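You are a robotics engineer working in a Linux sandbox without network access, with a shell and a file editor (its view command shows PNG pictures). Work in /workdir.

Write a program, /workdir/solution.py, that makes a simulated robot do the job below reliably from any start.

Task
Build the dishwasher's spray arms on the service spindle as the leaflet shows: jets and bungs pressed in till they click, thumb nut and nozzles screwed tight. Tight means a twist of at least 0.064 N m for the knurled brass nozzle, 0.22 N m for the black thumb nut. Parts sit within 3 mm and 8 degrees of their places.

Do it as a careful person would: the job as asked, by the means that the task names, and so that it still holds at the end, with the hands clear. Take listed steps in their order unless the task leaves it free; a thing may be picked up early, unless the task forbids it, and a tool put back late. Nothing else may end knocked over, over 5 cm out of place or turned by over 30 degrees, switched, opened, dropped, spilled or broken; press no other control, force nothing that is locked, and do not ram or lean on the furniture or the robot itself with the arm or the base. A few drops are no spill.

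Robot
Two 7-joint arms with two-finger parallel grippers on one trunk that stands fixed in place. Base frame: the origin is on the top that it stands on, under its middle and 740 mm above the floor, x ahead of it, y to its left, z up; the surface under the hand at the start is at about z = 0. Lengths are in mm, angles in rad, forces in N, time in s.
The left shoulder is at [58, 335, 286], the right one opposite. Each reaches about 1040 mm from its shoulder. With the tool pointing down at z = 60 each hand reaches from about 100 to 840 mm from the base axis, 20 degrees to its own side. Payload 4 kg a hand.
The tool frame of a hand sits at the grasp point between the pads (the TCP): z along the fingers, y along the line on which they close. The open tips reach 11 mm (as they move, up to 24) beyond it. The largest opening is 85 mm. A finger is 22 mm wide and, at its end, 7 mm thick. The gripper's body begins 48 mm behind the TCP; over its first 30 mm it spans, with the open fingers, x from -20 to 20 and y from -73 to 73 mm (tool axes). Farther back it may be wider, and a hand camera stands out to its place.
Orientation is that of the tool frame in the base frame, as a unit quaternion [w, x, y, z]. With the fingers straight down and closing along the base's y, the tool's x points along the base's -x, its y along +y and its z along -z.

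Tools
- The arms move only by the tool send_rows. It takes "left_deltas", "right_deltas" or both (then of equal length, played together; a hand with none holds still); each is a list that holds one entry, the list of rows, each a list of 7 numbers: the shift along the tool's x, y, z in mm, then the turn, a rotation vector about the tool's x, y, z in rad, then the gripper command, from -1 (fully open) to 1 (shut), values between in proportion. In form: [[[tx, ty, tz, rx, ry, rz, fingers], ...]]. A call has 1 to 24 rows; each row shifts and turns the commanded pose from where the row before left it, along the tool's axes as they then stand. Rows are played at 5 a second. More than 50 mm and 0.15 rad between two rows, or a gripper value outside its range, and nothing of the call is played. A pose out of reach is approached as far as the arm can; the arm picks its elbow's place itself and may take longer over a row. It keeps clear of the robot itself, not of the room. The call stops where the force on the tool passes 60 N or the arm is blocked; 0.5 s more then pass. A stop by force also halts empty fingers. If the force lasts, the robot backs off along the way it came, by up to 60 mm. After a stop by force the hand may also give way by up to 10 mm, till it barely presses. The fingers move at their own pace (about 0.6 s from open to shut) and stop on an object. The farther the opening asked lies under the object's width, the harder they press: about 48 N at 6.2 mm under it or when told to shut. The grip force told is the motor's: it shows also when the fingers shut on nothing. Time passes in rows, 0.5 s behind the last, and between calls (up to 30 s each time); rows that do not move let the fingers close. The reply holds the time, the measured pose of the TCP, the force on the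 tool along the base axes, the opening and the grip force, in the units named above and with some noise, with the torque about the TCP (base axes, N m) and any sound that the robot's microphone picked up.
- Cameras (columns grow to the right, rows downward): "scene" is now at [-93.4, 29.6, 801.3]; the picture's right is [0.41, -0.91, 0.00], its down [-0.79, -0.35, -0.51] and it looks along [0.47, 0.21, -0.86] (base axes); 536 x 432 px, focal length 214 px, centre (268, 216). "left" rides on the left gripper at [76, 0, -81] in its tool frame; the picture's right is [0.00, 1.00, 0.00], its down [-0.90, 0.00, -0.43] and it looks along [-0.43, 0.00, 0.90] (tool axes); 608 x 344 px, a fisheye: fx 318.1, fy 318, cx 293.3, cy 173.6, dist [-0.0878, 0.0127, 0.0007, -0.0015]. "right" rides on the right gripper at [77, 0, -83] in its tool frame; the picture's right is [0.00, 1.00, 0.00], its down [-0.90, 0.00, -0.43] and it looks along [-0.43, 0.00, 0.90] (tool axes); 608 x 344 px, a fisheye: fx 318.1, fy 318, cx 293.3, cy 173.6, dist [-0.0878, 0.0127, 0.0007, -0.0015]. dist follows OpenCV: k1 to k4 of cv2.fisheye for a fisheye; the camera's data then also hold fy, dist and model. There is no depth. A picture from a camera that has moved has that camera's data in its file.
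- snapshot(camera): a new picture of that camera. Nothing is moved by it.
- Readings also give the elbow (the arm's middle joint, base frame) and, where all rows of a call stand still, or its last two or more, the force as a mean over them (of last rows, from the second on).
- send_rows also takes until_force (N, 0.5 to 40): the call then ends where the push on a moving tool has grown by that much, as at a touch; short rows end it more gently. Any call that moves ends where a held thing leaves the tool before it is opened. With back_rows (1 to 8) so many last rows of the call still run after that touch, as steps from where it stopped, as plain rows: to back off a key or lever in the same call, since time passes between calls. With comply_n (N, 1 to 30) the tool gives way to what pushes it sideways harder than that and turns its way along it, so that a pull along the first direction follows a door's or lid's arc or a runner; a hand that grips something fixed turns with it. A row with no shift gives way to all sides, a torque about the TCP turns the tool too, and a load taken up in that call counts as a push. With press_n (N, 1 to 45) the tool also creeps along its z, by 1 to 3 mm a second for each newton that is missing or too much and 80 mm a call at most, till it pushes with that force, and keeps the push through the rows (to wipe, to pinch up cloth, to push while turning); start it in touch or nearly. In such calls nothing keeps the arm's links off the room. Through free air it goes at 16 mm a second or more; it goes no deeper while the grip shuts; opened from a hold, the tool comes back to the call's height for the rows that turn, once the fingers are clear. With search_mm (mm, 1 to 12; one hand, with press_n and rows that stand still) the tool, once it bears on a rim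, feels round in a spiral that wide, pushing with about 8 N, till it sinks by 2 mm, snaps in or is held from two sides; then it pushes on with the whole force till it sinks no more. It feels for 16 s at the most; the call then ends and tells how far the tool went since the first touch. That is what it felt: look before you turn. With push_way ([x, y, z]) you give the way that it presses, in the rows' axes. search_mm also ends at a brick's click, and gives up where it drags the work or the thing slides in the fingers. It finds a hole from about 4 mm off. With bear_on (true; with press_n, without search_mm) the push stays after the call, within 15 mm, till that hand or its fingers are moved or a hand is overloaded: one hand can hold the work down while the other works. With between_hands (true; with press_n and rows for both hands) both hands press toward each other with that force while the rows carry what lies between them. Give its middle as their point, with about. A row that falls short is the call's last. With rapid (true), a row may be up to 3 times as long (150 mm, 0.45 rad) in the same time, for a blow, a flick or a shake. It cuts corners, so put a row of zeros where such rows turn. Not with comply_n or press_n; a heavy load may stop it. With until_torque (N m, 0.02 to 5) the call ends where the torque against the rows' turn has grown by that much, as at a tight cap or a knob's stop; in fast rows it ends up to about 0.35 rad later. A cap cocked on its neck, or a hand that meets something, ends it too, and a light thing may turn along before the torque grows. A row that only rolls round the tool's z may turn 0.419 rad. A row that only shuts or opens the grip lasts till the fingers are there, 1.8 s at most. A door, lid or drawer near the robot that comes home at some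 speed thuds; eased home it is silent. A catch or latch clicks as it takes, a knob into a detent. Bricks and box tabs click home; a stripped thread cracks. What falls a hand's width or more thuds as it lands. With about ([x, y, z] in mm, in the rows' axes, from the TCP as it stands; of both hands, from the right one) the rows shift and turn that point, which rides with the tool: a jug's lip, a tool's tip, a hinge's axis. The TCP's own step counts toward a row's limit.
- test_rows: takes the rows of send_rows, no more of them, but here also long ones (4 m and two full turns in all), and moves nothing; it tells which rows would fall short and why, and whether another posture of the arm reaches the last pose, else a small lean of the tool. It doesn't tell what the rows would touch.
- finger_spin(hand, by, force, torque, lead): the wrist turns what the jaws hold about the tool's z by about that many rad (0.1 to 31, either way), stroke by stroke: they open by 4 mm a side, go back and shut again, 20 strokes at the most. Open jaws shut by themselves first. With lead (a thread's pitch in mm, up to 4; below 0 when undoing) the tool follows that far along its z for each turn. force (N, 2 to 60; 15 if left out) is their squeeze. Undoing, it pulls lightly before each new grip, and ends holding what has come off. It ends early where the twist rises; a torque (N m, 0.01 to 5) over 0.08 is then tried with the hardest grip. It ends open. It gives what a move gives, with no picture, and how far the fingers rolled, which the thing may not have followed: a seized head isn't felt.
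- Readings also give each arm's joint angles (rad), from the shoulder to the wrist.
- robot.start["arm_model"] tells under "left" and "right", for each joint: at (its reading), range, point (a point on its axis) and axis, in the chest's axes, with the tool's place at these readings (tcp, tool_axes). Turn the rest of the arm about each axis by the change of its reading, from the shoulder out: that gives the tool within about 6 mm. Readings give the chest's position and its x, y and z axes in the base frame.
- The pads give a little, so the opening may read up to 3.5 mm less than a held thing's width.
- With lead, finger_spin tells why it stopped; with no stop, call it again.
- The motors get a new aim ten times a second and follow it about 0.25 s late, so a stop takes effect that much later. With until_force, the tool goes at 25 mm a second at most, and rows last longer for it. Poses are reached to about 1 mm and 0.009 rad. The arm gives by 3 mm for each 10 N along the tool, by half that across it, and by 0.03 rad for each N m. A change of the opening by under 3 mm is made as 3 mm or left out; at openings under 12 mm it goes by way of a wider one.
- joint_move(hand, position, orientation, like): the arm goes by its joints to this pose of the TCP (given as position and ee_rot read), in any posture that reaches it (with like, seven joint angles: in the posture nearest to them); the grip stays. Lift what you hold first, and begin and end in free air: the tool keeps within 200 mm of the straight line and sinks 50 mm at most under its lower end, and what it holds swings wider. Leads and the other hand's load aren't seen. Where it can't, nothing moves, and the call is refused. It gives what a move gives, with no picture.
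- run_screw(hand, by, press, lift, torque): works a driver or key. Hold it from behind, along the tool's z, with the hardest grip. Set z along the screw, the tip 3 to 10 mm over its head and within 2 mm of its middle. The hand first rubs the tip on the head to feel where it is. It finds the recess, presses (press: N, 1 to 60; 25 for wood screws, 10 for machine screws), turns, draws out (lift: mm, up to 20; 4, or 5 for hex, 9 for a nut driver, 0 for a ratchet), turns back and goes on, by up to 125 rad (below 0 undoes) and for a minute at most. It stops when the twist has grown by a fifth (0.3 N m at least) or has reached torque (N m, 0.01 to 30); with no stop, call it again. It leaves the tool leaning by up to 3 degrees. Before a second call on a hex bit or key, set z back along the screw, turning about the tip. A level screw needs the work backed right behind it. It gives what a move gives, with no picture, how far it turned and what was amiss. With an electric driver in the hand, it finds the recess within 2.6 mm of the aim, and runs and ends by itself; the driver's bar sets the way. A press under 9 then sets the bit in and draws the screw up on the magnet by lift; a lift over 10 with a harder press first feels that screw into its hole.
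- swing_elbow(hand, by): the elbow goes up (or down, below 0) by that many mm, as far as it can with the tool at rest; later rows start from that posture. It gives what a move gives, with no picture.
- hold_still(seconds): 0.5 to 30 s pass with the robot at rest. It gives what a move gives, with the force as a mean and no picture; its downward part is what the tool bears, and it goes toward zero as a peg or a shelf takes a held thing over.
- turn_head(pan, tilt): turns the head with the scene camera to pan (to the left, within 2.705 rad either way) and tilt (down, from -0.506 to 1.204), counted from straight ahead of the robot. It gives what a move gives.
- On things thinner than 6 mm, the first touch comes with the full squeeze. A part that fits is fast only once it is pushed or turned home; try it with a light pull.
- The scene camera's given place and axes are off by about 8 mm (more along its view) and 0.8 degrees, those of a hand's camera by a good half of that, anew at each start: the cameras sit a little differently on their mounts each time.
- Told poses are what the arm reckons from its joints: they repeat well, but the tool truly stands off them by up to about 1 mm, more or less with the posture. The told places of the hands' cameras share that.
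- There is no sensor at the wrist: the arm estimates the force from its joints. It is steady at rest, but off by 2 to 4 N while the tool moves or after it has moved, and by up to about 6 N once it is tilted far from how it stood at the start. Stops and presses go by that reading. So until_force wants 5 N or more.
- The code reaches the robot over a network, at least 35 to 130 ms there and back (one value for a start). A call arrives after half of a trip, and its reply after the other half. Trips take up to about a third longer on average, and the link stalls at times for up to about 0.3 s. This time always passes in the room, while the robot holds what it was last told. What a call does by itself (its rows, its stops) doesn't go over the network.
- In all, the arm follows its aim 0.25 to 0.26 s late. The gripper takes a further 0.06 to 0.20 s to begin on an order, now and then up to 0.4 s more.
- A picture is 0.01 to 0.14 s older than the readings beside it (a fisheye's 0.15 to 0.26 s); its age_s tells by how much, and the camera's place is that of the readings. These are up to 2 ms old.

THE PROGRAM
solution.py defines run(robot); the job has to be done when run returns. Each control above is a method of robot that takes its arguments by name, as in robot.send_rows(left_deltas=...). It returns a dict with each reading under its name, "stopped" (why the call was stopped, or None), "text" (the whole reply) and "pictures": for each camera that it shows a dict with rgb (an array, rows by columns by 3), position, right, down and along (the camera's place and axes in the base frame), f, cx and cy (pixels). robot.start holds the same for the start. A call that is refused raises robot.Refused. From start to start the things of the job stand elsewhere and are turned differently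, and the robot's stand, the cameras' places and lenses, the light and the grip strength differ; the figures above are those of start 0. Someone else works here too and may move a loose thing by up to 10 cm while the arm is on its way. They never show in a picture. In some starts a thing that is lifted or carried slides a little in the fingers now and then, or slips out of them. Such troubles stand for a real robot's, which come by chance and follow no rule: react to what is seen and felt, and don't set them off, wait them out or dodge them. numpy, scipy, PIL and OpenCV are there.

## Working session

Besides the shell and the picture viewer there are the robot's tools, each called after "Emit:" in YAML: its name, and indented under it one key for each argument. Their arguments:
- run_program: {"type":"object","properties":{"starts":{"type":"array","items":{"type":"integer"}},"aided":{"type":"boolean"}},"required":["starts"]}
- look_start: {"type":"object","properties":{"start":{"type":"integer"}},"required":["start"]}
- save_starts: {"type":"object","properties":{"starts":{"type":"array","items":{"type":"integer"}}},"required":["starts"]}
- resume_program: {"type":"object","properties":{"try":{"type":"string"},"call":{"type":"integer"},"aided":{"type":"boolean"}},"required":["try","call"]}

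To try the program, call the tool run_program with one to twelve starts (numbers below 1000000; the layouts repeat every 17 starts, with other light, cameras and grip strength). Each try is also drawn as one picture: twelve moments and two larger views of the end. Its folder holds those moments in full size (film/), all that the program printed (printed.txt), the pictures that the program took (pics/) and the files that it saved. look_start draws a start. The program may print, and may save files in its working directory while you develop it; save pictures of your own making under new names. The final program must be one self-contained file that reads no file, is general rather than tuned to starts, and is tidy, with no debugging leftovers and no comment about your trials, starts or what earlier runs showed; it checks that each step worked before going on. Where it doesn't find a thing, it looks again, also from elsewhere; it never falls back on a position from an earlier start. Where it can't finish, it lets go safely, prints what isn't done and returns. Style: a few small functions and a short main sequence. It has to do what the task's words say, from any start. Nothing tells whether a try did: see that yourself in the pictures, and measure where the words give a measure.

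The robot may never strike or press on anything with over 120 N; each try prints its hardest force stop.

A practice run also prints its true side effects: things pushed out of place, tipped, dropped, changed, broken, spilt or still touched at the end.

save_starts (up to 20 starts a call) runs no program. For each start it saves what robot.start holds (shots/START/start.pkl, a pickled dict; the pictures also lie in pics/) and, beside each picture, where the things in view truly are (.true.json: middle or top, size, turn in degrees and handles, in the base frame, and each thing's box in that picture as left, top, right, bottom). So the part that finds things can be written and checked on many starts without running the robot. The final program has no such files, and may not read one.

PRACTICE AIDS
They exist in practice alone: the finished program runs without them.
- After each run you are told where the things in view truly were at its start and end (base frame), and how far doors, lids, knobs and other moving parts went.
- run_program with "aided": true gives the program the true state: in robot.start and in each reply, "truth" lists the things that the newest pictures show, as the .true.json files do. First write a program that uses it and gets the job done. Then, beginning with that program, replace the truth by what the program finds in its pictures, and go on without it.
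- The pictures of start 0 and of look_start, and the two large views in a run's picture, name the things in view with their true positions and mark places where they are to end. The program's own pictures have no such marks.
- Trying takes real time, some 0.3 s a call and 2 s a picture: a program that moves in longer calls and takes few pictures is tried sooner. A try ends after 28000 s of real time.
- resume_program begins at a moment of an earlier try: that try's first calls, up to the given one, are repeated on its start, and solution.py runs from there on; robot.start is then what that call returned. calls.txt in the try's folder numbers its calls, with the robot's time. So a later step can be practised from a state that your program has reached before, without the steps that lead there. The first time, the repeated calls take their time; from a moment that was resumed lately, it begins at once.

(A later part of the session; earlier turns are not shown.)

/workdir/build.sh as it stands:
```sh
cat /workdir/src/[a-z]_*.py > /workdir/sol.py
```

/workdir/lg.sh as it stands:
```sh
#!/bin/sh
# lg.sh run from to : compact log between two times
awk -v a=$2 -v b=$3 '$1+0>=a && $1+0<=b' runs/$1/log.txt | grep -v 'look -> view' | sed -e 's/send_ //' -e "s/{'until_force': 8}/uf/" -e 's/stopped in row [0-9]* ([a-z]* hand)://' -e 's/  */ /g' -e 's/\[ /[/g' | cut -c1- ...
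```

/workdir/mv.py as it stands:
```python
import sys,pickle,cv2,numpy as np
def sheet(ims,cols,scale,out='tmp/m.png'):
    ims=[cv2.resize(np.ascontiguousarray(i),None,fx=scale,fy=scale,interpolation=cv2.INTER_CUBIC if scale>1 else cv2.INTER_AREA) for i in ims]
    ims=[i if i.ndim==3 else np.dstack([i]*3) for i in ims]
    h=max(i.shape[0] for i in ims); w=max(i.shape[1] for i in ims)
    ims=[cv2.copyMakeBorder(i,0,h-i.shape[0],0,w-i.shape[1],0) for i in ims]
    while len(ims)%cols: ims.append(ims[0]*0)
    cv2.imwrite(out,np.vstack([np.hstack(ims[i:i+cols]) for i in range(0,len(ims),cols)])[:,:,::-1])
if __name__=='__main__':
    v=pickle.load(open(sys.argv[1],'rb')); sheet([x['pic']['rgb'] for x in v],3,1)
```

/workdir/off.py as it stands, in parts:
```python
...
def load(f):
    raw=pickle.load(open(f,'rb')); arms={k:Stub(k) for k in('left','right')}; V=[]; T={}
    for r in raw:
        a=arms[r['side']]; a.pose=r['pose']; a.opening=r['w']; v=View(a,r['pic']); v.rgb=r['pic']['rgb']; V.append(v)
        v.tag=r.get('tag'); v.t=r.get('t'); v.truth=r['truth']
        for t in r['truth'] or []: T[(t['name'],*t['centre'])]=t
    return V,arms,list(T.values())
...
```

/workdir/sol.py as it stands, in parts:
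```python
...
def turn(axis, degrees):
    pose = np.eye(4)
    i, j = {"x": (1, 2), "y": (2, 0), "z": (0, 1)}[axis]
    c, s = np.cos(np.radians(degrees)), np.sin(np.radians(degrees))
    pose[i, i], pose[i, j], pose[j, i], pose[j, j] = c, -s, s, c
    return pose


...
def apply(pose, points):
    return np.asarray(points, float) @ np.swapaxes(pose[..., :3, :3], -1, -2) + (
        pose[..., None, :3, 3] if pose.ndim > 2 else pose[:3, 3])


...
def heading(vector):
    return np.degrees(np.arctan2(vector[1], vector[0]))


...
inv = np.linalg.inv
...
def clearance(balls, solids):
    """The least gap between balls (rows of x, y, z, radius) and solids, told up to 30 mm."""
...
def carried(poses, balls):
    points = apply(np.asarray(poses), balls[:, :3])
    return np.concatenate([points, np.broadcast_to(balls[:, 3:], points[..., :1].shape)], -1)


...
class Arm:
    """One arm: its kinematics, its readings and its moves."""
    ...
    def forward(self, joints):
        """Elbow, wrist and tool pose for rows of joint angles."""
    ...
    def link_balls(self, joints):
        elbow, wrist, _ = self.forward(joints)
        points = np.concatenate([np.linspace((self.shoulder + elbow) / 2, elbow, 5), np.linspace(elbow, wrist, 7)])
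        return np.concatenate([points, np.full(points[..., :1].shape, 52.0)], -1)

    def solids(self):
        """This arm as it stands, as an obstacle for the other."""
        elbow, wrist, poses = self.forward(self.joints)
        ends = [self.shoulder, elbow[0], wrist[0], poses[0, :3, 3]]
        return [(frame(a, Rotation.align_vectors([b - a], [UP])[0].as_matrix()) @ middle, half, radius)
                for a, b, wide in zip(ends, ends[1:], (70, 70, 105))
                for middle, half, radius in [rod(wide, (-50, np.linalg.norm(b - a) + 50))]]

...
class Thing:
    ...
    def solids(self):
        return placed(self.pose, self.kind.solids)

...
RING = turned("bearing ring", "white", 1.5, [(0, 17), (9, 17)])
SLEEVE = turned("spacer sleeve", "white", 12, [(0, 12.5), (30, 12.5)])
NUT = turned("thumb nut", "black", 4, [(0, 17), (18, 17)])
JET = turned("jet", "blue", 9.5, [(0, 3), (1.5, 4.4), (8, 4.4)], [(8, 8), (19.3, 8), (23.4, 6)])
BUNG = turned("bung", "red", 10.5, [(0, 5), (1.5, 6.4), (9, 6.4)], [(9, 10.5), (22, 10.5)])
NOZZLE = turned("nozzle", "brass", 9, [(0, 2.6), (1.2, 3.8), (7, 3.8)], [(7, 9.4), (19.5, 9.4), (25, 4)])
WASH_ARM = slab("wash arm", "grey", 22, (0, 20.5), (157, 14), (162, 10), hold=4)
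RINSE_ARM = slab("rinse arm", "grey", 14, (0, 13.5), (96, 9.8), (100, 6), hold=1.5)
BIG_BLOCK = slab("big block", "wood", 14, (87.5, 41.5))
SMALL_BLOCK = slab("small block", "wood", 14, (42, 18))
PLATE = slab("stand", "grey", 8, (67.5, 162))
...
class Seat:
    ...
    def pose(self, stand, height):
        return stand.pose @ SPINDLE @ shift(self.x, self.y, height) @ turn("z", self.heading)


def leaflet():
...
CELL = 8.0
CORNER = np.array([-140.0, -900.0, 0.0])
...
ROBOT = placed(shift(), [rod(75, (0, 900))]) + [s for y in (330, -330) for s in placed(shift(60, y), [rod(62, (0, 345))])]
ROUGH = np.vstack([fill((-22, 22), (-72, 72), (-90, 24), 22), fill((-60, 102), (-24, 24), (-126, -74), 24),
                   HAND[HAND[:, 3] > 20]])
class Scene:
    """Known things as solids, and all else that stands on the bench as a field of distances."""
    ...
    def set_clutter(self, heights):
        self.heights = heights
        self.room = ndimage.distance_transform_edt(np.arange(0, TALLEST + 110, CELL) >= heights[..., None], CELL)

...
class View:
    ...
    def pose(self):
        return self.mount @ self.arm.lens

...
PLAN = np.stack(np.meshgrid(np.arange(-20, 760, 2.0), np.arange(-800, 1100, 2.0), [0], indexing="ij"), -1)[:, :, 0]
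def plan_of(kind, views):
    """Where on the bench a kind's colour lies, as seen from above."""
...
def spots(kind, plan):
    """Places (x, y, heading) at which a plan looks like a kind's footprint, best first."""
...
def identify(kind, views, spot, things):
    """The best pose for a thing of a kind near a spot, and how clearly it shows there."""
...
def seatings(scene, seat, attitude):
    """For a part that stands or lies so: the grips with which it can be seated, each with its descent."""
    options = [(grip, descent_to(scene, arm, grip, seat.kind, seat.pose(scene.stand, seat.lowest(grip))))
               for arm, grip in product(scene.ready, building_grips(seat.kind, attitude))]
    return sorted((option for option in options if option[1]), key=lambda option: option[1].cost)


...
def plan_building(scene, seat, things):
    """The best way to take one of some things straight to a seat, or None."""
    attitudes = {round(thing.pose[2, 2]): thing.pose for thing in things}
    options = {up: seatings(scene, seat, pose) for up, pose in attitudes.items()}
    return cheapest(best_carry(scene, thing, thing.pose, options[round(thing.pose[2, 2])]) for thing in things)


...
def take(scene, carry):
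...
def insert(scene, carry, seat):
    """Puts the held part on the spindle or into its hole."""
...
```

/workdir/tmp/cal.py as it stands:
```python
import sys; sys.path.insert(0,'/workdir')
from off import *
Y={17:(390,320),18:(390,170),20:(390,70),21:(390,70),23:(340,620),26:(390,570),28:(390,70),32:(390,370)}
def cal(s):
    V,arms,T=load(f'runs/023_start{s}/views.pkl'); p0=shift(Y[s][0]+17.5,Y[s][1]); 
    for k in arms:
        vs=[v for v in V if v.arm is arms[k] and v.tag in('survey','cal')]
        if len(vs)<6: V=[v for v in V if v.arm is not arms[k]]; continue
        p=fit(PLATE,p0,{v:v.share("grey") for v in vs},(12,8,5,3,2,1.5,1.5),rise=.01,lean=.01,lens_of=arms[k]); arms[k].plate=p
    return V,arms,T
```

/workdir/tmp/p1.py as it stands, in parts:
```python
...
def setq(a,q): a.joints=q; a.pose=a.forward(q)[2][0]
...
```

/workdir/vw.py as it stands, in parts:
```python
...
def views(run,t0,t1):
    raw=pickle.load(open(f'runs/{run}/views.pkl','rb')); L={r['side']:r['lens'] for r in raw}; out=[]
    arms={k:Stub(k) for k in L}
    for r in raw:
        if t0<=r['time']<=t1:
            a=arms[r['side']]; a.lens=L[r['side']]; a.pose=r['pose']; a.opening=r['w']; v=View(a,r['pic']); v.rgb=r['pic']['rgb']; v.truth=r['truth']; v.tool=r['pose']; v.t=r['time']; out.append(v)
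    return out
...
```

```bash
cd /workdir; echo ---39; ./lg.sh 026_start39 100 126 200; echo ...; ./lg.sh 026_start39 235 275 220; echo ---49; ./lg.sh 026_start49 0 110 160
```

```text
---39
 112.0 #43 joint r [201.1 -165.9 174.4] F [-1.3 -0.9 0.2] w 85.2 
 113.6 #44 r [201.1 -165.8 71.2] F [-1.8 -1.5 0.3] w 48.5 
 113.6 close_look -> bearing ring [198.8 -172.7 4.5] tilt 0 hd -136.8 moved [-1. -0.4 -0. ] (0.1s)
 115.0 #46 r [199.8 -165.6 42.6] F [-1.7 -0.7 1.7] w 48.0 
 116.4 #47 r uf [201.1 -166.4 26.7] F [-2.1 -0.7 0.2] w 48.5 
 117.9 #48 r [200.9 -166.3 26.6] F [-1.8 -0.8 0.2] w 33.6 
 119.0 #49 r [200.4 -166.1 39.1] F [-2. 0.7 -0.8] w 33.6 
 120.8 #50 r [200.2 -166.5 175.3] F [-0.5 -0.9 -1.1] w 33.6 
 120.8 insert ('bearing ring', 0, 0, array([386.5, 75.8, 54.9]))
 120.8 !! SETBACK no free way for the right arm
 120.8 put_down [201.2 -165.6 26.9]
 122.5 #51 joint r [201.4 -165.5 174.9] F [-1.9 -0.9 -0.9] w 33.6 
 124.2 #52 r [201.2 -165.5 43.7] F [-1.6 -1.1 0.7] w 33.6 
 125.8 #53 r uf [201.3 -165. 26.8] F [-0.2 0.3 -0.6] w 33.6 
...
 235.7 #109 joint r [390. 115.3 178.6] F [-2. -0.6 1.3] w 30.5 
 236.9 #110 r [389.5 114.6 109.6] F [-2. 0. 2.] w 0.0 
 238.7 #111 r uf [390.4 114.2 98.9] F [0. -0.8 2.2] w 0.0 FORCE
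 240.0 #112 r uf [390.4 115. 99.2] F [-1.6 -0.9 1.4] w 0.0 FORCE
 242.2 #113 r {'press_n': 25} [390.6 115.2 97.5] F [-5.9 -8.6 26. ] w 0.0 heard: snap
 243.2 #114 r [390.3 114.9 97.7] F [-1.1 -3. 6.7] w 0.0 
 244.3 #115 r [390.2 114.1 164.1] F [-0.1 -1.2 -0.1] w 0.0 
 245.5 #116 r [390.1 114.9 176.2] F [-2.6 -1.8 -1.3] w 0.0 
 246.3 #117 r [390.1 114.7 179.4] F [-2.4 -0.3 -1.2] w 0.0 
 246.3 fit_part ('jet', 0, -45)
 246.3 plan_building -> jet [259. 249.3 8. ] tilt 90 hd 93.4 by right tilt 10/80 grip 0.0 cost 0.2/1.0 spare 14/14 to [404.6 12.6 75.5] (1.1s)
 246.3 take [259.7 237.5 27. ]
 249.3 #118 joint r [259.7 237.3 178.7] F [-1.1 -1.6 0.2] w 0.0 
 251.1 #119 r [259.9 237.6 71.7] F [-0.2 -0.2 2.2] w 30.0 
 251.1 close_look -> jet [259.1 249.1 8. ] tilt 90 hd 93.0 moved [0. -0.1 -0. ] (0.3s)
 252.7 #121 r [259.7 237.3 56.6] F [-0.9 0.1 1. ] w 30.0 
 254.9 #122 r uf [259.3 237.3 27.6] F [-1.2 -0.4 1.3] w 30.0 
 256.0 #123 r [259.2 237.2 27.6] F [-1.2 -0.3 1.7] w 16.1 
 257.0 #124 r [259.5 237.3 39.7] F [-2.5 -1.4 1.6] w 16.1 
 258.8 #125 r [259.8 237.3 178.6] F [-1.4 -3.3 1.2] w 0.0 heard: thud | the held thing left the tool; the commanded pose is now the measured one
 258.8 !! SETBACK the jet slipped
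 258.8 seek ('jet', array([259.1, 249. , 159.5]))
 262.0 #126 joint r [572.7 -301.2 265.1] F [-1.6 -0.4 0.1] w 0.0 heard: thud, thud, thud, thud
 265.1 #127 joint r [239.7 -700.2 340.2] F [-1.3 -1.2 1.8] w 0.0 
 268.8 #128 joint l [356.2 483.4 333.8] F [-1.4 1.1 0.6] w 85.2 
 272.0 #129 joint l [293. 275.2 188. ] F [-0.9 -1.4 1.5] w 85.2 
 272.7 #130 l [293.3 275.5 188.1] F [-0.9 -1.4 1.5] w 85.2 
---49
 0.9 #1 l [406.5 633.3 330.5] F [-0.3 0. -0.4] w 85.2 
 1.8 #2 r [459.7 15.7 369. ] F [0. 0. 0.] w 85.2 
 4.5 #3 joint r [524.4 -419.5 356. ] F [2. 3.4 1.1] w 85.2 
 7.2 #4 joint r [239.6 -699.6 339.5] F [0.3 0.4 0.5] w 85.2 
 15.4 #5 joint l [340.1 379.8 330. ] F [0.4 -0.2 0.7] w 85.2 
 18.6 #7 joint l [300.5 699.2 330.1] F [0. -0.3 0.3] w 85.2 
 22.4 #9 joint l [559.2 640.2 330.2] F [-0.8 0.2 0.5] w 85.2 
 25.2 #11 joint l [639.6 329.3 330. ] F [-1. 0.3 0.7] w 85.2 
 27.9 #13 joint l [579.3 39.8 330.5] F [0.6 -0.4 0.1] w 85.2 
 31.7 #15 joint l [329.4 60.1 330. ] F [0.4 0.5 -0.5] w 85.2 
 37.4 #17 joint l [434.1 -76.8 357. ] F [0.8 0.1 -1. ] w 85.2 
 41.2 #18 joint l [520.4 -191. 177.6] F [-0.5 0.3 0.3] w 85.2 
 48.7 #20 joint l [493.2 -209. 271.6] F [0.4 0.4 -0.1] w 85.2 
 55.7 #21 joint l [471.8 -229.8 218.2] F [0.5 -0.4 0.3] w 85.2 
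 59.9 #23 joint l [619.6 378.2 376.2] F [0.3 -1.3 0.4] w 85.2 
 63.0 #24 joint l [239.6 699.4 340.1] F [-0.4 0. 0. ] w 85.2 
 66.9 #25 joint r [339.5 -380.4 329.8] F [1.9 -0.1 -0.7] w 85.2 
 70.2 #27 joint r [300.9 -698.8 330.4] F [2. 0.8 0.1] w 85.2 
 73.9 #29 joint r [559.9 -640.6 330.2] F [0.2 0.4 1.6] w 85.2 
 76.5 #31 joint r [640. -329.9 330. ] F [-0.1 -0.2 1.4] w 85.2 
 79.0 #33 joint r [579.6 -40.4 329.8] F [3.1 0.2 2.3] w 85.2 
 82.6 #35 joint r [329.8 -60. 330.1] F [0.6 0.6 1.4] w 85.2 
 90.0 #37 joint r [593.2 -333.8 178. ] F [1.2 -0.9 1.4] w 85.2 
 95.0 #39 joint r [566.1 -331.6 230.1] F [0.6 1.4 0.4] w 85.2 
 100.0 #41 joint r [560.8 -393.8 178.4] F [1.1 -0.4 0.3] w 85.2 
 105.4 #43 joint r [589.9 -395. 219.3] F [2.1 -0.2 1.3] w 85.2 
 108.8 #45 joint r [238.9 -700.1 340.1] F [1.9 0.8 0.8] w 85.2 
```

```bash
cd /workdir; cat off.py vw.py
```

```text
# offline helpers
import os; os.system('sh /workdir/build.sh')
from sol import *
import pickle,glob,time
from mv import sheet
np.set_printoptions(precision=2,suppress=True,linewidth=170)
class Stub:
    def __init__(s,side): s.side=side; s.lens=np.eye(4)
def load(f):
    raw=pickle.load(open(f,'rb')); arms={k:Stub(k) for k in('left','right')}; V=[]; T={}
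    for r in raw:
        a=arms[r['side']]; a.pose=r['pose']; a.opening=r['w']; v=View(a,r['pic']); v.rgb=r['pic']['rgb']; V.append(v)
        v.tag=r.get('tag'); v.t=r.get('t'); v.truth=r['truth']
        for t in r['truth'] or []: T[(t['name'],*t['centre'])]=t
    return V,arms,list(T.values())
def draw(v,things,im=None,s=1):
    im=cv2.resize(v.rgb if im is None else im,None,fx=s,fy=s,interpolation=cv2.INTER_CUBIC).copy()
    for k,p in things:
        _,px,w=outline(v,k,p)
        for (u,x),d in zip(px,w):
            cv2.circle(im,(int(((u+.5)*s-.5)*16),int(((x+.5)*s-.5)*16)),8,(255,0,255),-1,cv2.LINE_AA,4)
    return im
def crop(v,things,pt,r=40,s=4,im=None):
    big=draw(v,things,im,s); u,w=((v.project(np.array([pt],float))[0]+.5)*s).astype(int); big=cv2.copyMakeBorder(big,*[r*s*3]*4,0)
    u=np.clip(u,-r*s,big.shape[1]-7*r*s); w=np.clip(w,-r*s,big.shape[0]-7*r*s)
    return big[w+2*r*s:w+4*r*s,u+2*r*s:u+4*r*s]
def cmp(th,T):
    c=[t for t in T if th.kind.name in t['name']]
    m=th.middle; tilt=angle(th.pose[:3,2],UP); hd=heading(-th.pose[:3,2]) if th.kind.round else heading(th.pose[:3,0])
    s='%-14s %s tilt %3.0f hd %4.0f'%(th.kind.name,m.round(1),tilt,hd)
    if c:
        t=min(c,key=lambda t:np.linalg.norm(t['centre']-m)); s+='  err %s tilt %d yaw %d'%((m-t['centre']).round(1),t['tilt'],t['yaw'])
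    return s
STARTS=(17,18,20,21,23,26,28,32)
# vw.py run t0 t1 [kind]: views between two times
import sys; from off import *
def views(run,t0,t1):
    raw=pickle.load(open(f'runs/{run}/views.pkl','rb')); L={r['side']:r['lens'] for r in raw}; out=[]
    arms={k:Stub(k) for k in L}
    for r in raw:
        if t0<=r['time']<=t1:
            a=arms[r['side']]; a.lens=L[r['side']]; a.pose=r['pose']; a.opening=r['w']; v=View(a,r['pic']); v.rgb=r['pic']['rgb']; v.truth=r['truth']; v.tool=r['pose']; v.t=r['time']; out.append(v)
    return out
if __name__=='__main__':
    ims=[]; a=sys.argv[1:]
    for i in range(0,len(a),3): ims+=[v.rgb for v in views(a[i],float(a[i+1]),float(a[i+2]))]
    sheet(ims,min(len(ims),3),1 if len(ims)<3 else .8)
```

```bash
cd /workdir; python3 vw.py 026_start49 0 33; cat > tmp/s1.py <<'E'
import sys; sys.path.insert(0,'/workdir')
from vw import *
for run in sys.argv[1:]:
    V=views(run,0,60)[:6]
    for v in V: v.arm.lens=np.eye(4)
    pl=plan_of(PLATE,V); sp=spots(PLATE,pl)
    print(run)
    for s in sp[:5]:
        p,sc=identify(PLATE,V,s,[]); print('   ',np.array(s),p[:2,3],'%.1f %.2f'%(heading(p[:,0]),sc))
E
python3 tmp/s1.py 026_start49 026_start36 026_start39 026_start41 026_start42 026_start43 026_start44 026_start45
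```

```text
026_start49
    [404. 370.   0.] [404.51 369.55] -0.2 0.72
    [624. 418.   0.] [623.57 417.6 ] 0.1 0.41
    [ 324. -442.    0.] [ 328.81 -439.5 ] -0.0 0.43
    [ 626. -368.    0.] [ 622.26 -366.66] 0.0 0.75
    [ 324. -262.    0.] [ 327.06 -261.42] 0.6 0.35
026_start36
    [406.  74.   0.] [403.9   75.28] 0.0 0.54
    [626. 114.  -5.] [626.98 110.08] -2.2 0.29
    [622. -86.   5.] [622.97 -82.75] -0.6 0.13
    [150. 614. -90.] [142.13 627.57] -89.9 0.08
    [ 302. -548.  -15.] [ 297.26 -555.57] -11.9 0.16
026_start39
    [406.  76.   0.] [404.75  75.47] -0.1 0.66
    [610.  56.   0.] [611.28  67.84] -1.7 0.06
    [614. 256.   0.] [617.16 249.96] -2.2 0.09
    [150. 610. -90.] [153.03 626.43] -89.9 0.19
    [ 304. -546.  -15.] [ 305.21 -554.39] -11.4 0.12
026_start41
    [356.  22.   0.] [356.44  22.73] 0.1 0.84
    [ 584. -114.    0.] [ 583.   -116.62] 0.2 0.11
    [584.  66.   0.] [584.43  58.66] -0.1 0.34
    [144. 558. -90.] [143.76 569.95] -95.2 0.13
    [-20. 320. -90.] [-21.02 311.14] -88.9 0.15
026_start42
    [414. -30.   0.] [413.28 -29.56] -0.0 0.65
    [ 636. -180.    5.] [ 636.91 -178.31] 0.7 0.18
    [634.  28.   0.] [637.1   14.04] 0.2 0.04
    [-20. 332. -90.] [-19.95 332.15] -81.5 0.03
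    [-18. 332. -90.] [-17.96 332.51] -80.8 0.03
026_start43
    [414. 570.   0.] [412.9  570.88] -0.2 0.75
    [ 376. 1096.  -90.] [ 375.09 1110.06] -90.6 0.06
    [  28. 1094.  -90.] [  29.99 1113.2 ] -90.8 0.07
    [ 330. -222.    0.] [ 334.69 -222.82] -0.4 0.36
    [630. 802.  -5.] [630.24 753.18] -2.1 0.23
026_start44
    [408. -36.   0.] [410.68 -35.95] -0.4 0.77
    [628.  32.  -5.] [627.65  17.61] -3.4 0.42
    [-20. 328. -90.] [ 10.87 330.75] -79.1 0.03
    [-18. 328. -90.] [ 10.76 331.18] -78.8 0.03
    [-16. 328. -90.] [ 10.94 331.48] -78.5 0.03
026_start45
    [410.  74.   0.] [408.59  72.52] -0.1 0.71
    [632. 118.   0.] [635.26 109.04] -0.1 0.03
    [634. -64.   5.] [636.03 -59.58] 1.0 0.05
    [ 306. -548.  -15.] [ 309.44 -558.27] -8.1 0.24
    [-12. 334. -80.] [-12.74 336.71] -74.5 0.02
```

View /workdir/tmp/m.png

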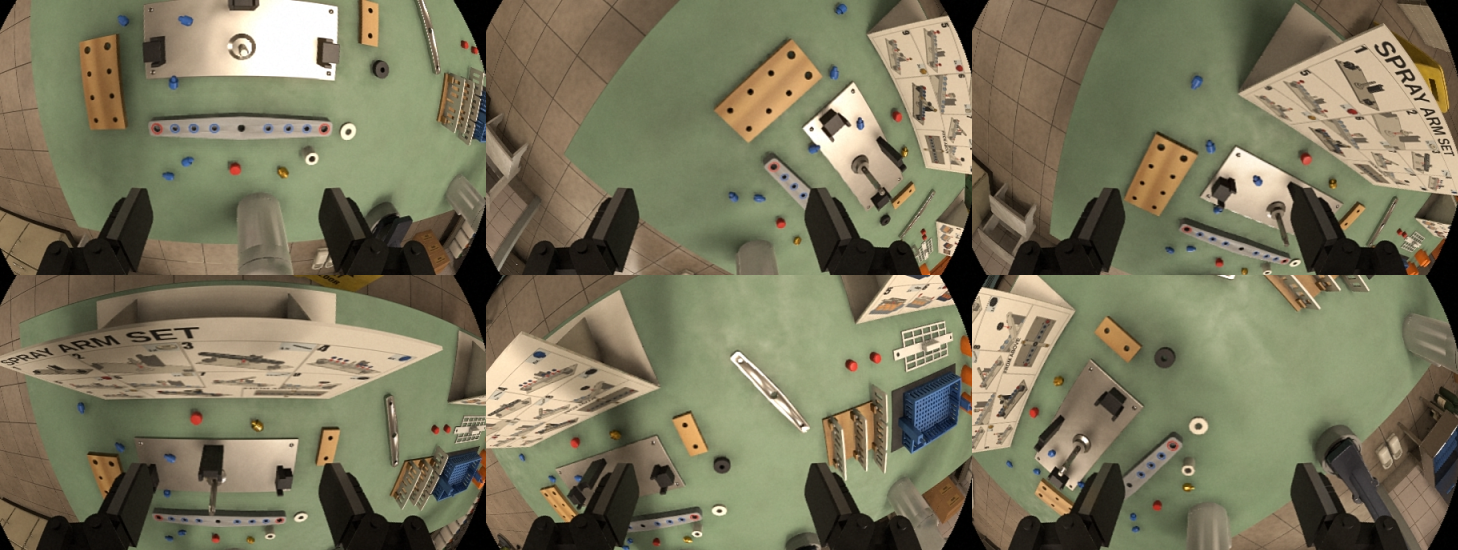

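```bash
cd /workdir; cat > tmp/s1.py <<'E'
import sys; sys.path.insert(0,'/workdir')
from vw import *
import sol
def spots2(kind, plan):
    size, scores = int(kind.span / 2) + 9, []
    headings = [0] if kind.round else np.arange(-90, 90, 5)
    for a in headings:
        body = np.zeros((2 * size + 1,) * 2, np.uint8)
        corners = apply(turn("z", a), np.vstack(kind.pieces))[:, 1::-1] / 2 + size
        cv2.fillConvexPoly(body, cv2.convexHull(corners.round().astype(np.int32)), 1)
        away = ndimage.distance_transform_edt(1 - body)
        rim = (away > 2) & (away < 7)
        scores.append(cv2.filter2D(plan, -1, body / body.sum() - rim / rim.sum()))
    best = np.max(scores, 0)
    peaks = np.argwhere((best == ndimage.maximum_filter(best, int(kind.width / 2))) & (best > 0.15))
    return [(*PLAN[i, j, :2], headings[np.argmax([score[i, j] for score in scores])],best[i,j])
            for i, j in sorted(peaks, key=lambda peak: -best[tuple(peak)])]
for run in sorted(glob.glob('runs/02[456]_start*')):
    run=run[5:]
    V=views(run,0,60)[:6]
    for v in V: v.arm.lens=np.eye(4)
    pl=plan_of(PLATE,V); sp=spots2(PLATE,pl)
    print(run,end=': ')
    for s in sp[:4]:
        p,sc=identify(PLATE,V,s[:3],[]); print('(%d %d) %.2f %.2f'%(*p[:2,3],s[3],sc),end=' | ')
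    print()
E
python3 tmp/s1.py; echo; ./lg.sh 026_start41 1150 1370 170 | grep -v "#" 
```

```text
024_start17: (409 321) 0.87 0.72 | (622 213) 0.45 0.29 | (744 855) 0.43 0.34 | (333 -490) 0.41 0.37 | 
024_start18: (406 167) 0.90 0.66 | (606 227) 0.45 0.26 | (325 -492) 0.34 0.31 | (195 732) 0.32 0.01 | 
024_start20: (407 68) 0.85 0.68 | (146 624) 0.34 0.22 | (1 335) 0.26 0.04 | (682 619) 0.26 0.17 | 
024_start21: (412 72) 0.84 0.47 | (632 103) 0.39 0.19 | (630 -75) 0.35 0.22 | (-19 329) 0.33 0.03 | 
025_start17: (410 321) 0.87 0.71 | (623 214) 0.45 0.19 | (744 855) 0.43 0.35 | (331 -492) 0.41 0.39 | 
025_start18: (406 166) 0.90 0.64 | (606 225) 0.45 0.21 | (323 -495) 0.35 0.29 | (200 729) 0.31 0.01 | 
025_start20: (407 68) 0.85 0.68 | (162 604) 0.33 0.14 | (310 -570) 0.27 0.17 | (1 335) 0.26 0.04 | 
025_start23: (360 620) 0.88 0.74 | (281 -155) 0.47 0.12 | (578 -124) 0.43 0.40 | (587 -393) 0.41 0.12 | 
026_start36: (403 75) 0.85 0.54 | (626 110) 0.41 0.29 | (622 -82) 0.37 0.13 | (142 627) 0.36 0.08 | 
026_start39: (404 75) 0.81 0.66 | (611 67) 0.35 0.06 | (617 249) 0.35 0.09 | (153 626) 0.32 0.19 | 
026_start41: (356 22) 0.88 0.84 | (582 -116) 0.42 0.11 | (584 58) 0.42 0.34 | (143 569) 0.36 0.13 | 
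026_start42: (413 -29) 0.85 0.65 | (636 -178) 0.44 0.18 | (637 14) 0.42 0.04 | (-19 332) 0.38 0.03 | 
026_start43: (412 570) 0.89 0.75 | (375 1110) 0.66 0.06 | (29 1113) 0.55 0.07 | (334 -222) 0.49 0.36 | 
026_start44: (410 -35) 0.83 0.77 | (627 17) 0.40 0.42 | (10 330) 0.28 0.03 | (10 331) 0.28 0.03 | 
026_start45: (408 72) 0.88 0.71 | (635 109) 0.44 0.03 | (636 -59) 0.40 0.05 | (309 -558) 0.39 0.24 | 
026_start49: (404 369) 0.87 0.72 | (623 417) 0.47 0.41 | (328 -439) 0.43 0.43 | (622 -366) 0.43 0.75 | 

 1177.9 !! SETBACK the nozzle does not go down
 1179.6 put_down [462.7 251.5 27.5]
 1196.0 seek ('nozzle', array([449.5, 251.5, 9.4]))
 1205.8 seek -> nozzle [450.5 253.3 9.4] tilt 90 hd -0.4 (0.6s)
 1205.8 fit_part ('nozzle', 83, 0)
 1205.8 plan_building -> nozzle [450.5 253.3 9.4] tilt 90 hd -0.4 by left tilt 10/80 grip 0.0 cost 0.8/0.9 spare 14/14 to [428.8 36.3 122.5] (0.7s)
 1205.8 take [439.5 253.4 26.9]
 1214.2 close_look -> nozzle [451.1 252.9 9.4] tilt 90 hd -1.1 moved [0.6 -0.4 0. ] (0.1s)
 1221.5 insert ('nozzle', 83, 0, array([428.8, 36.3, 122.5]))
 1233.7 screw_tight ('nozzle', 83, 0)
 1356.5 fit_part ('nozzle', -83, 0)
 1356.5 plan_building -> None (0.8s)
 1356.5 plan_moving -> nozzle [99.2 -162.6 9.4] tilt 90 hd 38.5 by left tilt 0/0 grip 0.0 cost 0.5/1.1 spare 14/14 to [180.6 -131.1 25.4] (1.2s)
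 1356.5 take [98.2 -163.4 25.4]
 1362.5 !! SETBACK the nozzle lies otherwise
 1365.3 fit_part ('nozzle', -83, 0)
 1365.3 plan_building -> nozzle [98.5 -164. 9.4] tilt 90 hd -145.3 by left tilt 21/69 grip 0.0 cost 0.5/0.6 spare 14/14 to [274.1 26.3 126.4] (0.8s)
 1365.3 take [110.8 -155.5 27.7]
 1365.3 !! SETBACK no free way for the left arm
 1365.3 fit_part ('nozzle', -83, 0)
 1365.3 plan_building -> nozzle [98.5 -164. 9.4] tilt 90 hd -145.3 by left tilt 21/69 grip 0.0 cost 0.5/0.6 spare 14/14 to [274.1 26.3 126.4] (0.8s)
 1365.3 take [110.8 -155.5 27.7]
 1365.3 !! SETBACK no free way for the left arm
 1365.3 fit_part ('nozzle', -83, 0)
 1365.3 plan_building -> nozzle [98.5 -164. 9.4] tilt 90 hd -145.3 by left tilt 21/69 grip 0.0 cost 0.5/0.6 spare 14/14 to [274.1 26.3 126.4] (0.8s)
 1365.3 take [110.8 -155.5 27.7]
 1365.3 !! SETBACK no free way for the left arm
 1365.3 fit_part ('nozzle', -83, 0)
 1365.3 plan_building -> nozzle [98.5 -164. 9.4] tilt 90 hd -145.3 by left tilt 21/69 grip 0.0 cost 0.5/0.6 spare 14/14 to [274.1 26.3 126.4] (0.8s)
 1365.3 take [110.8 -155.5 27.7]
 1365.3 !! SETBACK no free way for the left arm
 1365.3 fit_part ('nozzle', -83, 0)
 1365.3 plan_building -> nozzle [98.5 -164. 9.4] tilt 90 hd -145.3 by left tilt 21/69 grip 0.0 cost 0.5/0.6 spare 14/14 to [274.1 26.3 126.4] (0.7s)
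 1365.3 take [110.8 -155.5 27.7]
 1365.3 !! SETBACK no free way for the left arm
 1365.3 fit_part ('nozzle', -83, 0)
 1365.3 plan_building -> nozzle [98.5 -164. 9.4] tilt 90 hd -145.3 by left tilt 21/69 grip 0.0 cost 0.5/0.6 spare 14/14 to [274.1 26.3 126.4] (0.7s)
 1365.3 take [110.8 -155.5 27.7]
 1365.3 !! SETBACK no free way for the left arm
 1365.3 fit_part ('nozzle', -83, 0)
 1365.3 plan_building -> nozzle [98.5 -164. 9.4] tilt 90 hd -145.3 by left tilt 21/69 grip 0.0 cost 0.5/0.6 spare 14/14 to [274.1 26.3 126.4] (0.7s)
 1365.3 take [110.8 -155.5 27.7]
 1365.3 !! SETBACK no free way for the left arm
 1365.3 fit_part ('nozzle', -83, 0)
 1365.3 plan_building -> nozzle [98.5 -164. 9.4] tilt 90 hd -145.3 by left tilt 21/69 grip 0.0 cost 0.5/0.6 spare 14/14 to [274.1 26.3 126.4] (0.7s)
 1365.3 take [110.8 -155.5 27.7]
 1365.3 !! SETBACK no free way for the left arm
 1365.3 fit_part ('nozzle', -83, 0)
 1365.3 plan_building -> nozzle [98.5 -164. 9.4] tilt 90 hd -145.3 by left tilt 21/69 grip 0.0 cost 0.5/0.6 spare 14/14 to [274.1 26.3 126.4] (0.7s)
 1365.3 take [110.8 -155.5 27.7]
 1365.3 !! SETBACK no free way for the left arm
```

```bash
cd /workdir; ls runs/026_start41/*.pkl runs/026_start39/*.pkl; cat > tmp/sc.py <<'E'
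import sys; sys.path.insert(0,'/workdir'); sys.path.insert(0,'/workdir/tmp')
from off import *
from p1 import park,setq,R
K={k.name:k for k in(PLATE,BIG_BLOCK,SMALL_BLOCK,WASH_ARM,RINSE_ARM,JET,BUNG,NOZZLE,RING,SLEEVE,NUT)}
def scene(run,t):
    d=pickle.load(open(f'runs/{run}/scene{t}.pkl','rb'))
    arms=[Arm(R,'left'),Arm(R,'right')]; sc=Scene(arms); sc.things=[Thing(K[n],p,l) for n,p,l in d['things']]; sc.stand=sc.things[0]; sc.set_clutter(d['H']); sc.ready=[a for a in arms if a.side in d['ready']]
    for a,q in zip(arms,d['joints']): setq(a,q)
    return sc
def why(sc,arm,q):
    out={}
    hand = ROUGH if arm.load is None else np.vstack([ROUGH, carried(inv(arm.grip), arm.load.kind.balls)])
    for nm,B in(('hand',carried(arm.forward(q)[2],hand).reshape(-1,4)),('link',arm.link_balls(q).reshape(-1,4))):
        room = ndimage.map_coordinates(sc.room, (B[:, :3] - CORNER).T / CELL, order=1, mode="nearest")
        out[nm]=dict(clutter=round((room-B[:,3]).min()),robot=round(clearance(B,ROBOT)),things=round(clearance(B,[s for t in sc.things if t is not arm.load for s in t.solids])),other=round(clearance(B,[s for o in sc.arms if o is not arm for s in o.solids()])))
    return out
E
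cat > tmp/f1.py <<'E'
from sc import *
sc=scene('026_start41',1365); seat=leaflet()[-1]
c=plan_building(sc,seat,[t for t in sc.things if t.loose and t.kind is NOZZLE]); a=c.take.arm
print(a.joints,c.take.joints,a.pose[:3,3],c.take.top[:3,3], a.low,a.high)
for q in np.linspace(a.joints,c.take.joints,9): print(a.forward(q)[2][0][:3,3],why(sc,a,q))
sc=scene('026_start39',120); seat=leaflet()[0]
q0=sc.arms[1].joints; print(q0)
r=[t for t in sc.things if t.kind is RING]
for o in seatings(sc,seat,np.eye(4))[:3]:
  a=o[1].arm; print(a.side,o[1].joints,o[1].top[:3,3])
  if a.side=='right':
    for q in np.linspace(a.joints,o[1].joints,9): print(a.forward(q)[2][0][:3,3],why(sc,a,q))
    break
E
python3 tmp/f1.py; ./lg.sh 026_start39 90 150 200 | grep -v '#.* r \['
```

```text
runs/026_start39/scene1020.pkl
runs/026_start39/scene120.pkl
runs/026_start39/scene1211.pkl
runs/026_start39/scene1399.pkl
runs/026_start39/scene1589.pkl
runs/026_start39/scene1779.pkl
runs/026_start39/scene1971.pkl
runs/026_start39/scene258.pkl
runs/026_start39/scene452.pkl
runs/026_start39/scene642.pkl
runs/026_start39/scene831.pkl
runs/026_start39/views.pkl
runs/026_start41/scene1119.pkl
runs/026_start41/scene1125.pkl
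runs/026_start41/scene117.pkl
runs/026_start41/scene1177.pkl
runs/026_start41/scene1362.pkl
runs/026_start41/scene1365.pkl
runs/026_start41/scene546.pkl
runs/026_start41/scene733.pkl
runs/026_start41/views.pkl
[ 1.1   0.65 -0.65  1.52  0.42  1.11  0.63] [ 0.97  0.51 -0.4   1.74 -0.21  0.81 -1.78] [  99.79 -169.13  173.81] [ 110.76 -155.46  177.5 ] [-3.05 -2.2  -3.05  0.03 -3.05 -2.04 -3.05] [3.05 2.2  3.05 2.53 3.05 2.04 3.05]
[  99.79 -169.13  173.81] {'hand': {'clutter': 44, 'robot': 16, 'things': 30, 'other': 13}, 'link': {'clutter': 91, 'robot': 13, 'things': 30, 'other': 30}}
[  97.19 -162.41  171.4 ] {'hand': {'clutter': 32, 'robot': 15, 'things': 30, 'other': 4}, 'link': {'clutter': 90, 'robot': 18, 'things': 30, 'other': 30}}
[  95.22 -157.24  169.96] {'hand': {'clutter': 36, 'robot': 16, 'things': 30, 'other': 7}, 'link': {'clutter': 88, 'robot': 24, 'things': 30, 'other': 30}}
[  94.13 -153.63  169.43] {'hand': {'clutter': 53, 'robot': 30, 'things': 30, 'other': 28}, 'link': {'clutter': 87, 'robot': 30, 'things': 30, 'other': 30}}
[  94.19 -151.55  169.72] {'hand': {'clutter': 77, 'robot': 30, 'things': 30, 'other': 30}, 'link': {'clutter': 85, 'robot': 30, 'things': 30, 'other': 30}}
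[  95.64 -150.88  170.76] {'hand': {'clutter': 70, 'robot': 30, 'things': 30, 'other': 30}, 'link': {'clutter': 84, 'robot': 30, 'things': 30, 'other': 30}}
[  98.75 -151.46  172.46] {'hand': {'clutter': 67, 'robot': 30, 'things': 30, 'other': 30}, 'link': {'clutter': 82, 'robot': 30, 'things': 30, 'other': 30}}
[ 103.72 -153.08  174.73] {'hand': {'clutter': 69, 'robot': 30, 'things': 30, 'other': 30}, 'link': {'clutter': 81, 'robot': 30, 'things': 30, 'other': 30}}
[ 110.76 -155.46  177.5 ] {'hand': {'clutter': 71, 'robot': 30, 'things': 30, 'other': 30}, 'link': {'clutter': 80, 'robot': 30, 'things': 30, 'other': 30}}
[ 1.44  0.42  0.49  2.04  0.03  1.25 -2.74]
right [ 1.18  0.78  0.    1.27  0.5   1.39 -2.22] [385.55  75.13 174.61]
[ 198.93 -172.19  177.86] {'hand': {'clutter': 127, 'robot': 30, 'things': 30, 'other': 30}, 'link': {'clutter': 77, 'robot': 30, 'things': 30, 'other': 30}}
[ 228.03 -144.24  178.31] {'hand': {'clutter': 138, 'robot': 30, 'things': 30, 'other': 30}, 'link': {'clutter': 80, 'robot': 30, 'things': 30, 'other': 30}}
[ 255.22 -114.5   178.44] {'hand': {'clutter': 148, 'robot': 30, 'things': 30, 'other': 30}, 'link': {'clutter': 83, 'robot': 30, 'things': 30, 'other': 30}}
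[280.53 -83.39 178.2 ] {'hand': {'clutter': 162, 'robot': 30, 'things': 30, 'other': 30}, 'link': {'clutter': 87, 'robot': 30, 'things': 30, 'other': 30}}
[304.07 -51.38 177.63] {'hand': {'clutter': 180, 'robot': 30, 'things': 30, 'other': 30}, 'link': {'clutter': 91, 'robot': 30, 'things': 30, 'other': 30}}
[326.03 -18.98 176.83] {'hand': {'clutter': 200, 'robot': 30, 'things': 30, 'other': 30}, 'link': {'clutter': 96, 'robot': 30, 'things': 30, 'other': 30}}
[346.68  13.29 175.94] {'hand': {'clutter': 183, 'robot': 30, 'things': 30, 'other': 30}, 'link': {'clutter': 100, 'robot': 30, 'things': 30, 'other': 30}}
[366.39  44.85 175.15] {'hand': {'clutter': 169, 'robot': 30, 'things': 30, 'other': 30}, 'link': {'clutter': 104, 'robot': 30, 'things': 30, 'other': 30}}
[385.55  75.13 174.61] {'hand': {'clutter': 154, 'robot': 30, 'things': 30, 'other': 30}, 'link': {'clutter': 109, 'robot': 30, 'things': 30, 'other': 30}}
 94.2 survey -> 
 94.2 fit_part ('bearing ring', 0, 0)
 94.2 plan_building -> bearing ring [199.7 -172.3 4.5] tilt 0 hd -142.2 by right tilt 32/32 grip 0.6 cost 1.0/0.9 spare 14/14 to [386.5 75.8 54.9] (2.1s)
 94.2 take [201.2 -165.6 26.9]
 113.6 close_look -> bearing ring [198.8 -172.7 4.5] tilt 0 hd -136.8 moved [-1. -0.4 -0. ] (0.1s)
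 116.4 #47 r uf [201.1 -166.4 26.7] F [-2.1 -0.7 0.2] w 48.5 
 120.8 insert ('bearing ring', 0, 0, array([386.5, 75.8, 54.9]))
 120.8 !! SETBACK no free way for the right arm
 120.8 put_down [201.2 -165.6 26.9]
 125.8 #53 r uf [201.3 -165. 26.8] F [-0.2 0.3 -0.6] w 33.6 
 129.8 seek ('bearing ring', array([199.7, -172.3, 4.5]))
 146.3 seek -> bearing ring [200.5 -171.6 4.4] tilt 0 hd 6.0 (0.3s)
 146.3 fit_part ('bearing ring', 0, 0)
 146.3 plan_building -> bearing ring [200.5 -171.6 4.4] tilt 0 hd 6.0 by right tilt 32/32 grip 0.6 cost 0.7/1.0 spare 14/14 to [386.5 75.8 54.9] (1.8s)
 146.3 take [207.4 -172. 26.9]
```

```bash
cd /workdir; for f in runs/02[456]_start*/log.txt; do grep -n "slipped" $f | while read l; do n=${l%%:*}; echo "== $f"; sed -n "$((n-2)),$((n+1))p" $f | sed -e 's/  */ /g' | cut -c1-200; tail -n +$n $f | grep -m1 "seek ->" | cut -c1-120; done; done
```

```text
== runs/024_start17/log.txt
 129.0 put_down [330. 680.2 25.2]
 131.2 #52 joint l [421.4 530.7 178.9] F [-0.3 0.6 -1.1] w 0.0 heard: thud | stopped (left hand): the held thing left the tool; the commanded pose is now the measured one
 131.2 !! SETBACK the jet slipped
 131.2 recover ('jet', 0, -113)
  147.8 seek -> jet [576.1 476.9   8. ] tilt 90 hd -10.8 TRUE err [ 1.1 -1.1 -0. ] tilt 90 yaw 72 (0.3s)
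== runs/025_start18/log.txt
 501.2 #209 joint r [325. 162.8 200. ] F [ 0.3 -0.7 -2.8] w 15.8 
 504.8 #210 joint r [344.7 146.4 206.5] F [-0.6 0.9 -2.3] w 0.0 heard: thud | stopped (right hand): the held thing left the tool; the commanded pose is now the measured one
 504.8 !! SETBACK the jet slipped
 504.8 seek ('jet', array([332.4, 146.2, 187.8]))
  559.7 seek -> jet [ 377.9 -139.7    8. ] tilt 90 hd 23.7 TRUE err [-0.1 -0.7  0. ] tilt 90 yaw -67 (0.9s)
== runs/025_start20/log.txt
 302.9 insert ('jet', 0, 80, array([399.7, 166.8, 77.7]))
 306.6 #155 joint l [446.4 278.7 181.5] F [ 1.7 0. -1.2] w 0.0 heard: thud | stopped (left hand): the held thing left the tool; the commanded pose is now the measured one
 306.6 !! SETBACK the jet slipped
 306.6 seek ('jet', array([447.1, 263.7, 162.7]))
  341.6 seek -> jet [439.2 -11.3  16. ] tilt 90 hd -67.8 TRUE err [-0.8 -0.3  0. ] tilt 90 yaw -158 (0.7s)
== runs/025_start20/log.txt
 600.3 put_down [267.7 -50.1 26.8]
 608.4 #304 joint l [302.6 -47.1 177.3] F [-0.4 0.4 -1.7] w 0.0 heard: thud | stopped (left hand): the held thing left the tool; the commanded pose is now the measured one
 608.4 !! SETBACK the jet slipped
 608.4 seek ('jet', array([304.5, -48.3, 158.5]))
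  620.4 seek -> jet [291.6 -29.1   8. ] tilt 90 hd 83.5 TRUE err [-0.4 -0.1  0. ] tilt 90 yaw -6 (0.4s)
== runs/026_start36/log.txt
 1226.2 #471 send_ l [285.8 -76.4 39.3] F [-0.3 2.8 -1.7] w 18.7 
 1227.9 #472 send_ l [285.4 -76.2 178.9] F [ 0.8 0.9 -0.9] w 0.0 heard: thud | stopped in row 6 (left hand): the held thing left the tool; the commanded pose is now the measured one
 1227.9 !! SETBACK the nozzle slipped
 1227.9 seek ('nozzle', array([297.8, -80.7, 160.8]))
 1243.9 seek -> nozzle [124.   -5.9   9.4] tilt 90 hd 173.5  (0.4s)
== runs/026_start39/log.txt
 257.0 #124 send_ r [259.5 237.3 39.7] F [-2.5 -1.4 1.6] w 16.1 
 258.8 #125 send_ r [259.8 237.3 178.6] F [-1.4 -3.3 1.2] w 0.0 heard: thud | stopped in row 6 (right hand): the held thing left the tool; the commanded pose is now the measured one
 258.8 !! SETBACK the jet slipped
 258.8 seek ('jet', array([259.1, 249. , 159.5]))
== runs/026_start42/log.txt
 192.5 #89 send_ r [256. 8.4 38.8] F [-0.2 2.2 -2.2] w 39.6 
 193.7 #90 send_ r [256.3 8.6 119.9] F [ 0.9 2.2 -0.2] w 0.0 stopped in row 4 (right hand): the held thing left the tool; the commanded pose is now the measured one
 193.7 !! SETBACK the wash arm slipped
 194.9 #91 send_ r [256.4 8.4 132.6] F [-1.2 1.2 -0.6] w 0.0 
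  205.8 seek -> wash arm [258.4 -32.2  10.9] tilt 0 hd -90.2  (1.0s)
== runs/026_start44/log.txt
 739.5 insert ('bung', 0, -146, array([ 392. , -172.9, 92.8]))
 742.0 #374 joint r [436.2 303.8 176.6] F [ 0. -0.7 2.2] w 0.0 heard: thud | stopped (right hand): the held thing left the tool; the commanded pose is now the measured one
 742.0 !! SETBACK the bung slipped
 742.0 seek ('bung', array([440. , 305.5, 150.9]))
  770.4 seek -> bung [330.5 285.2  10.5] tilt 90 hd -100.8  (0.4s)
```

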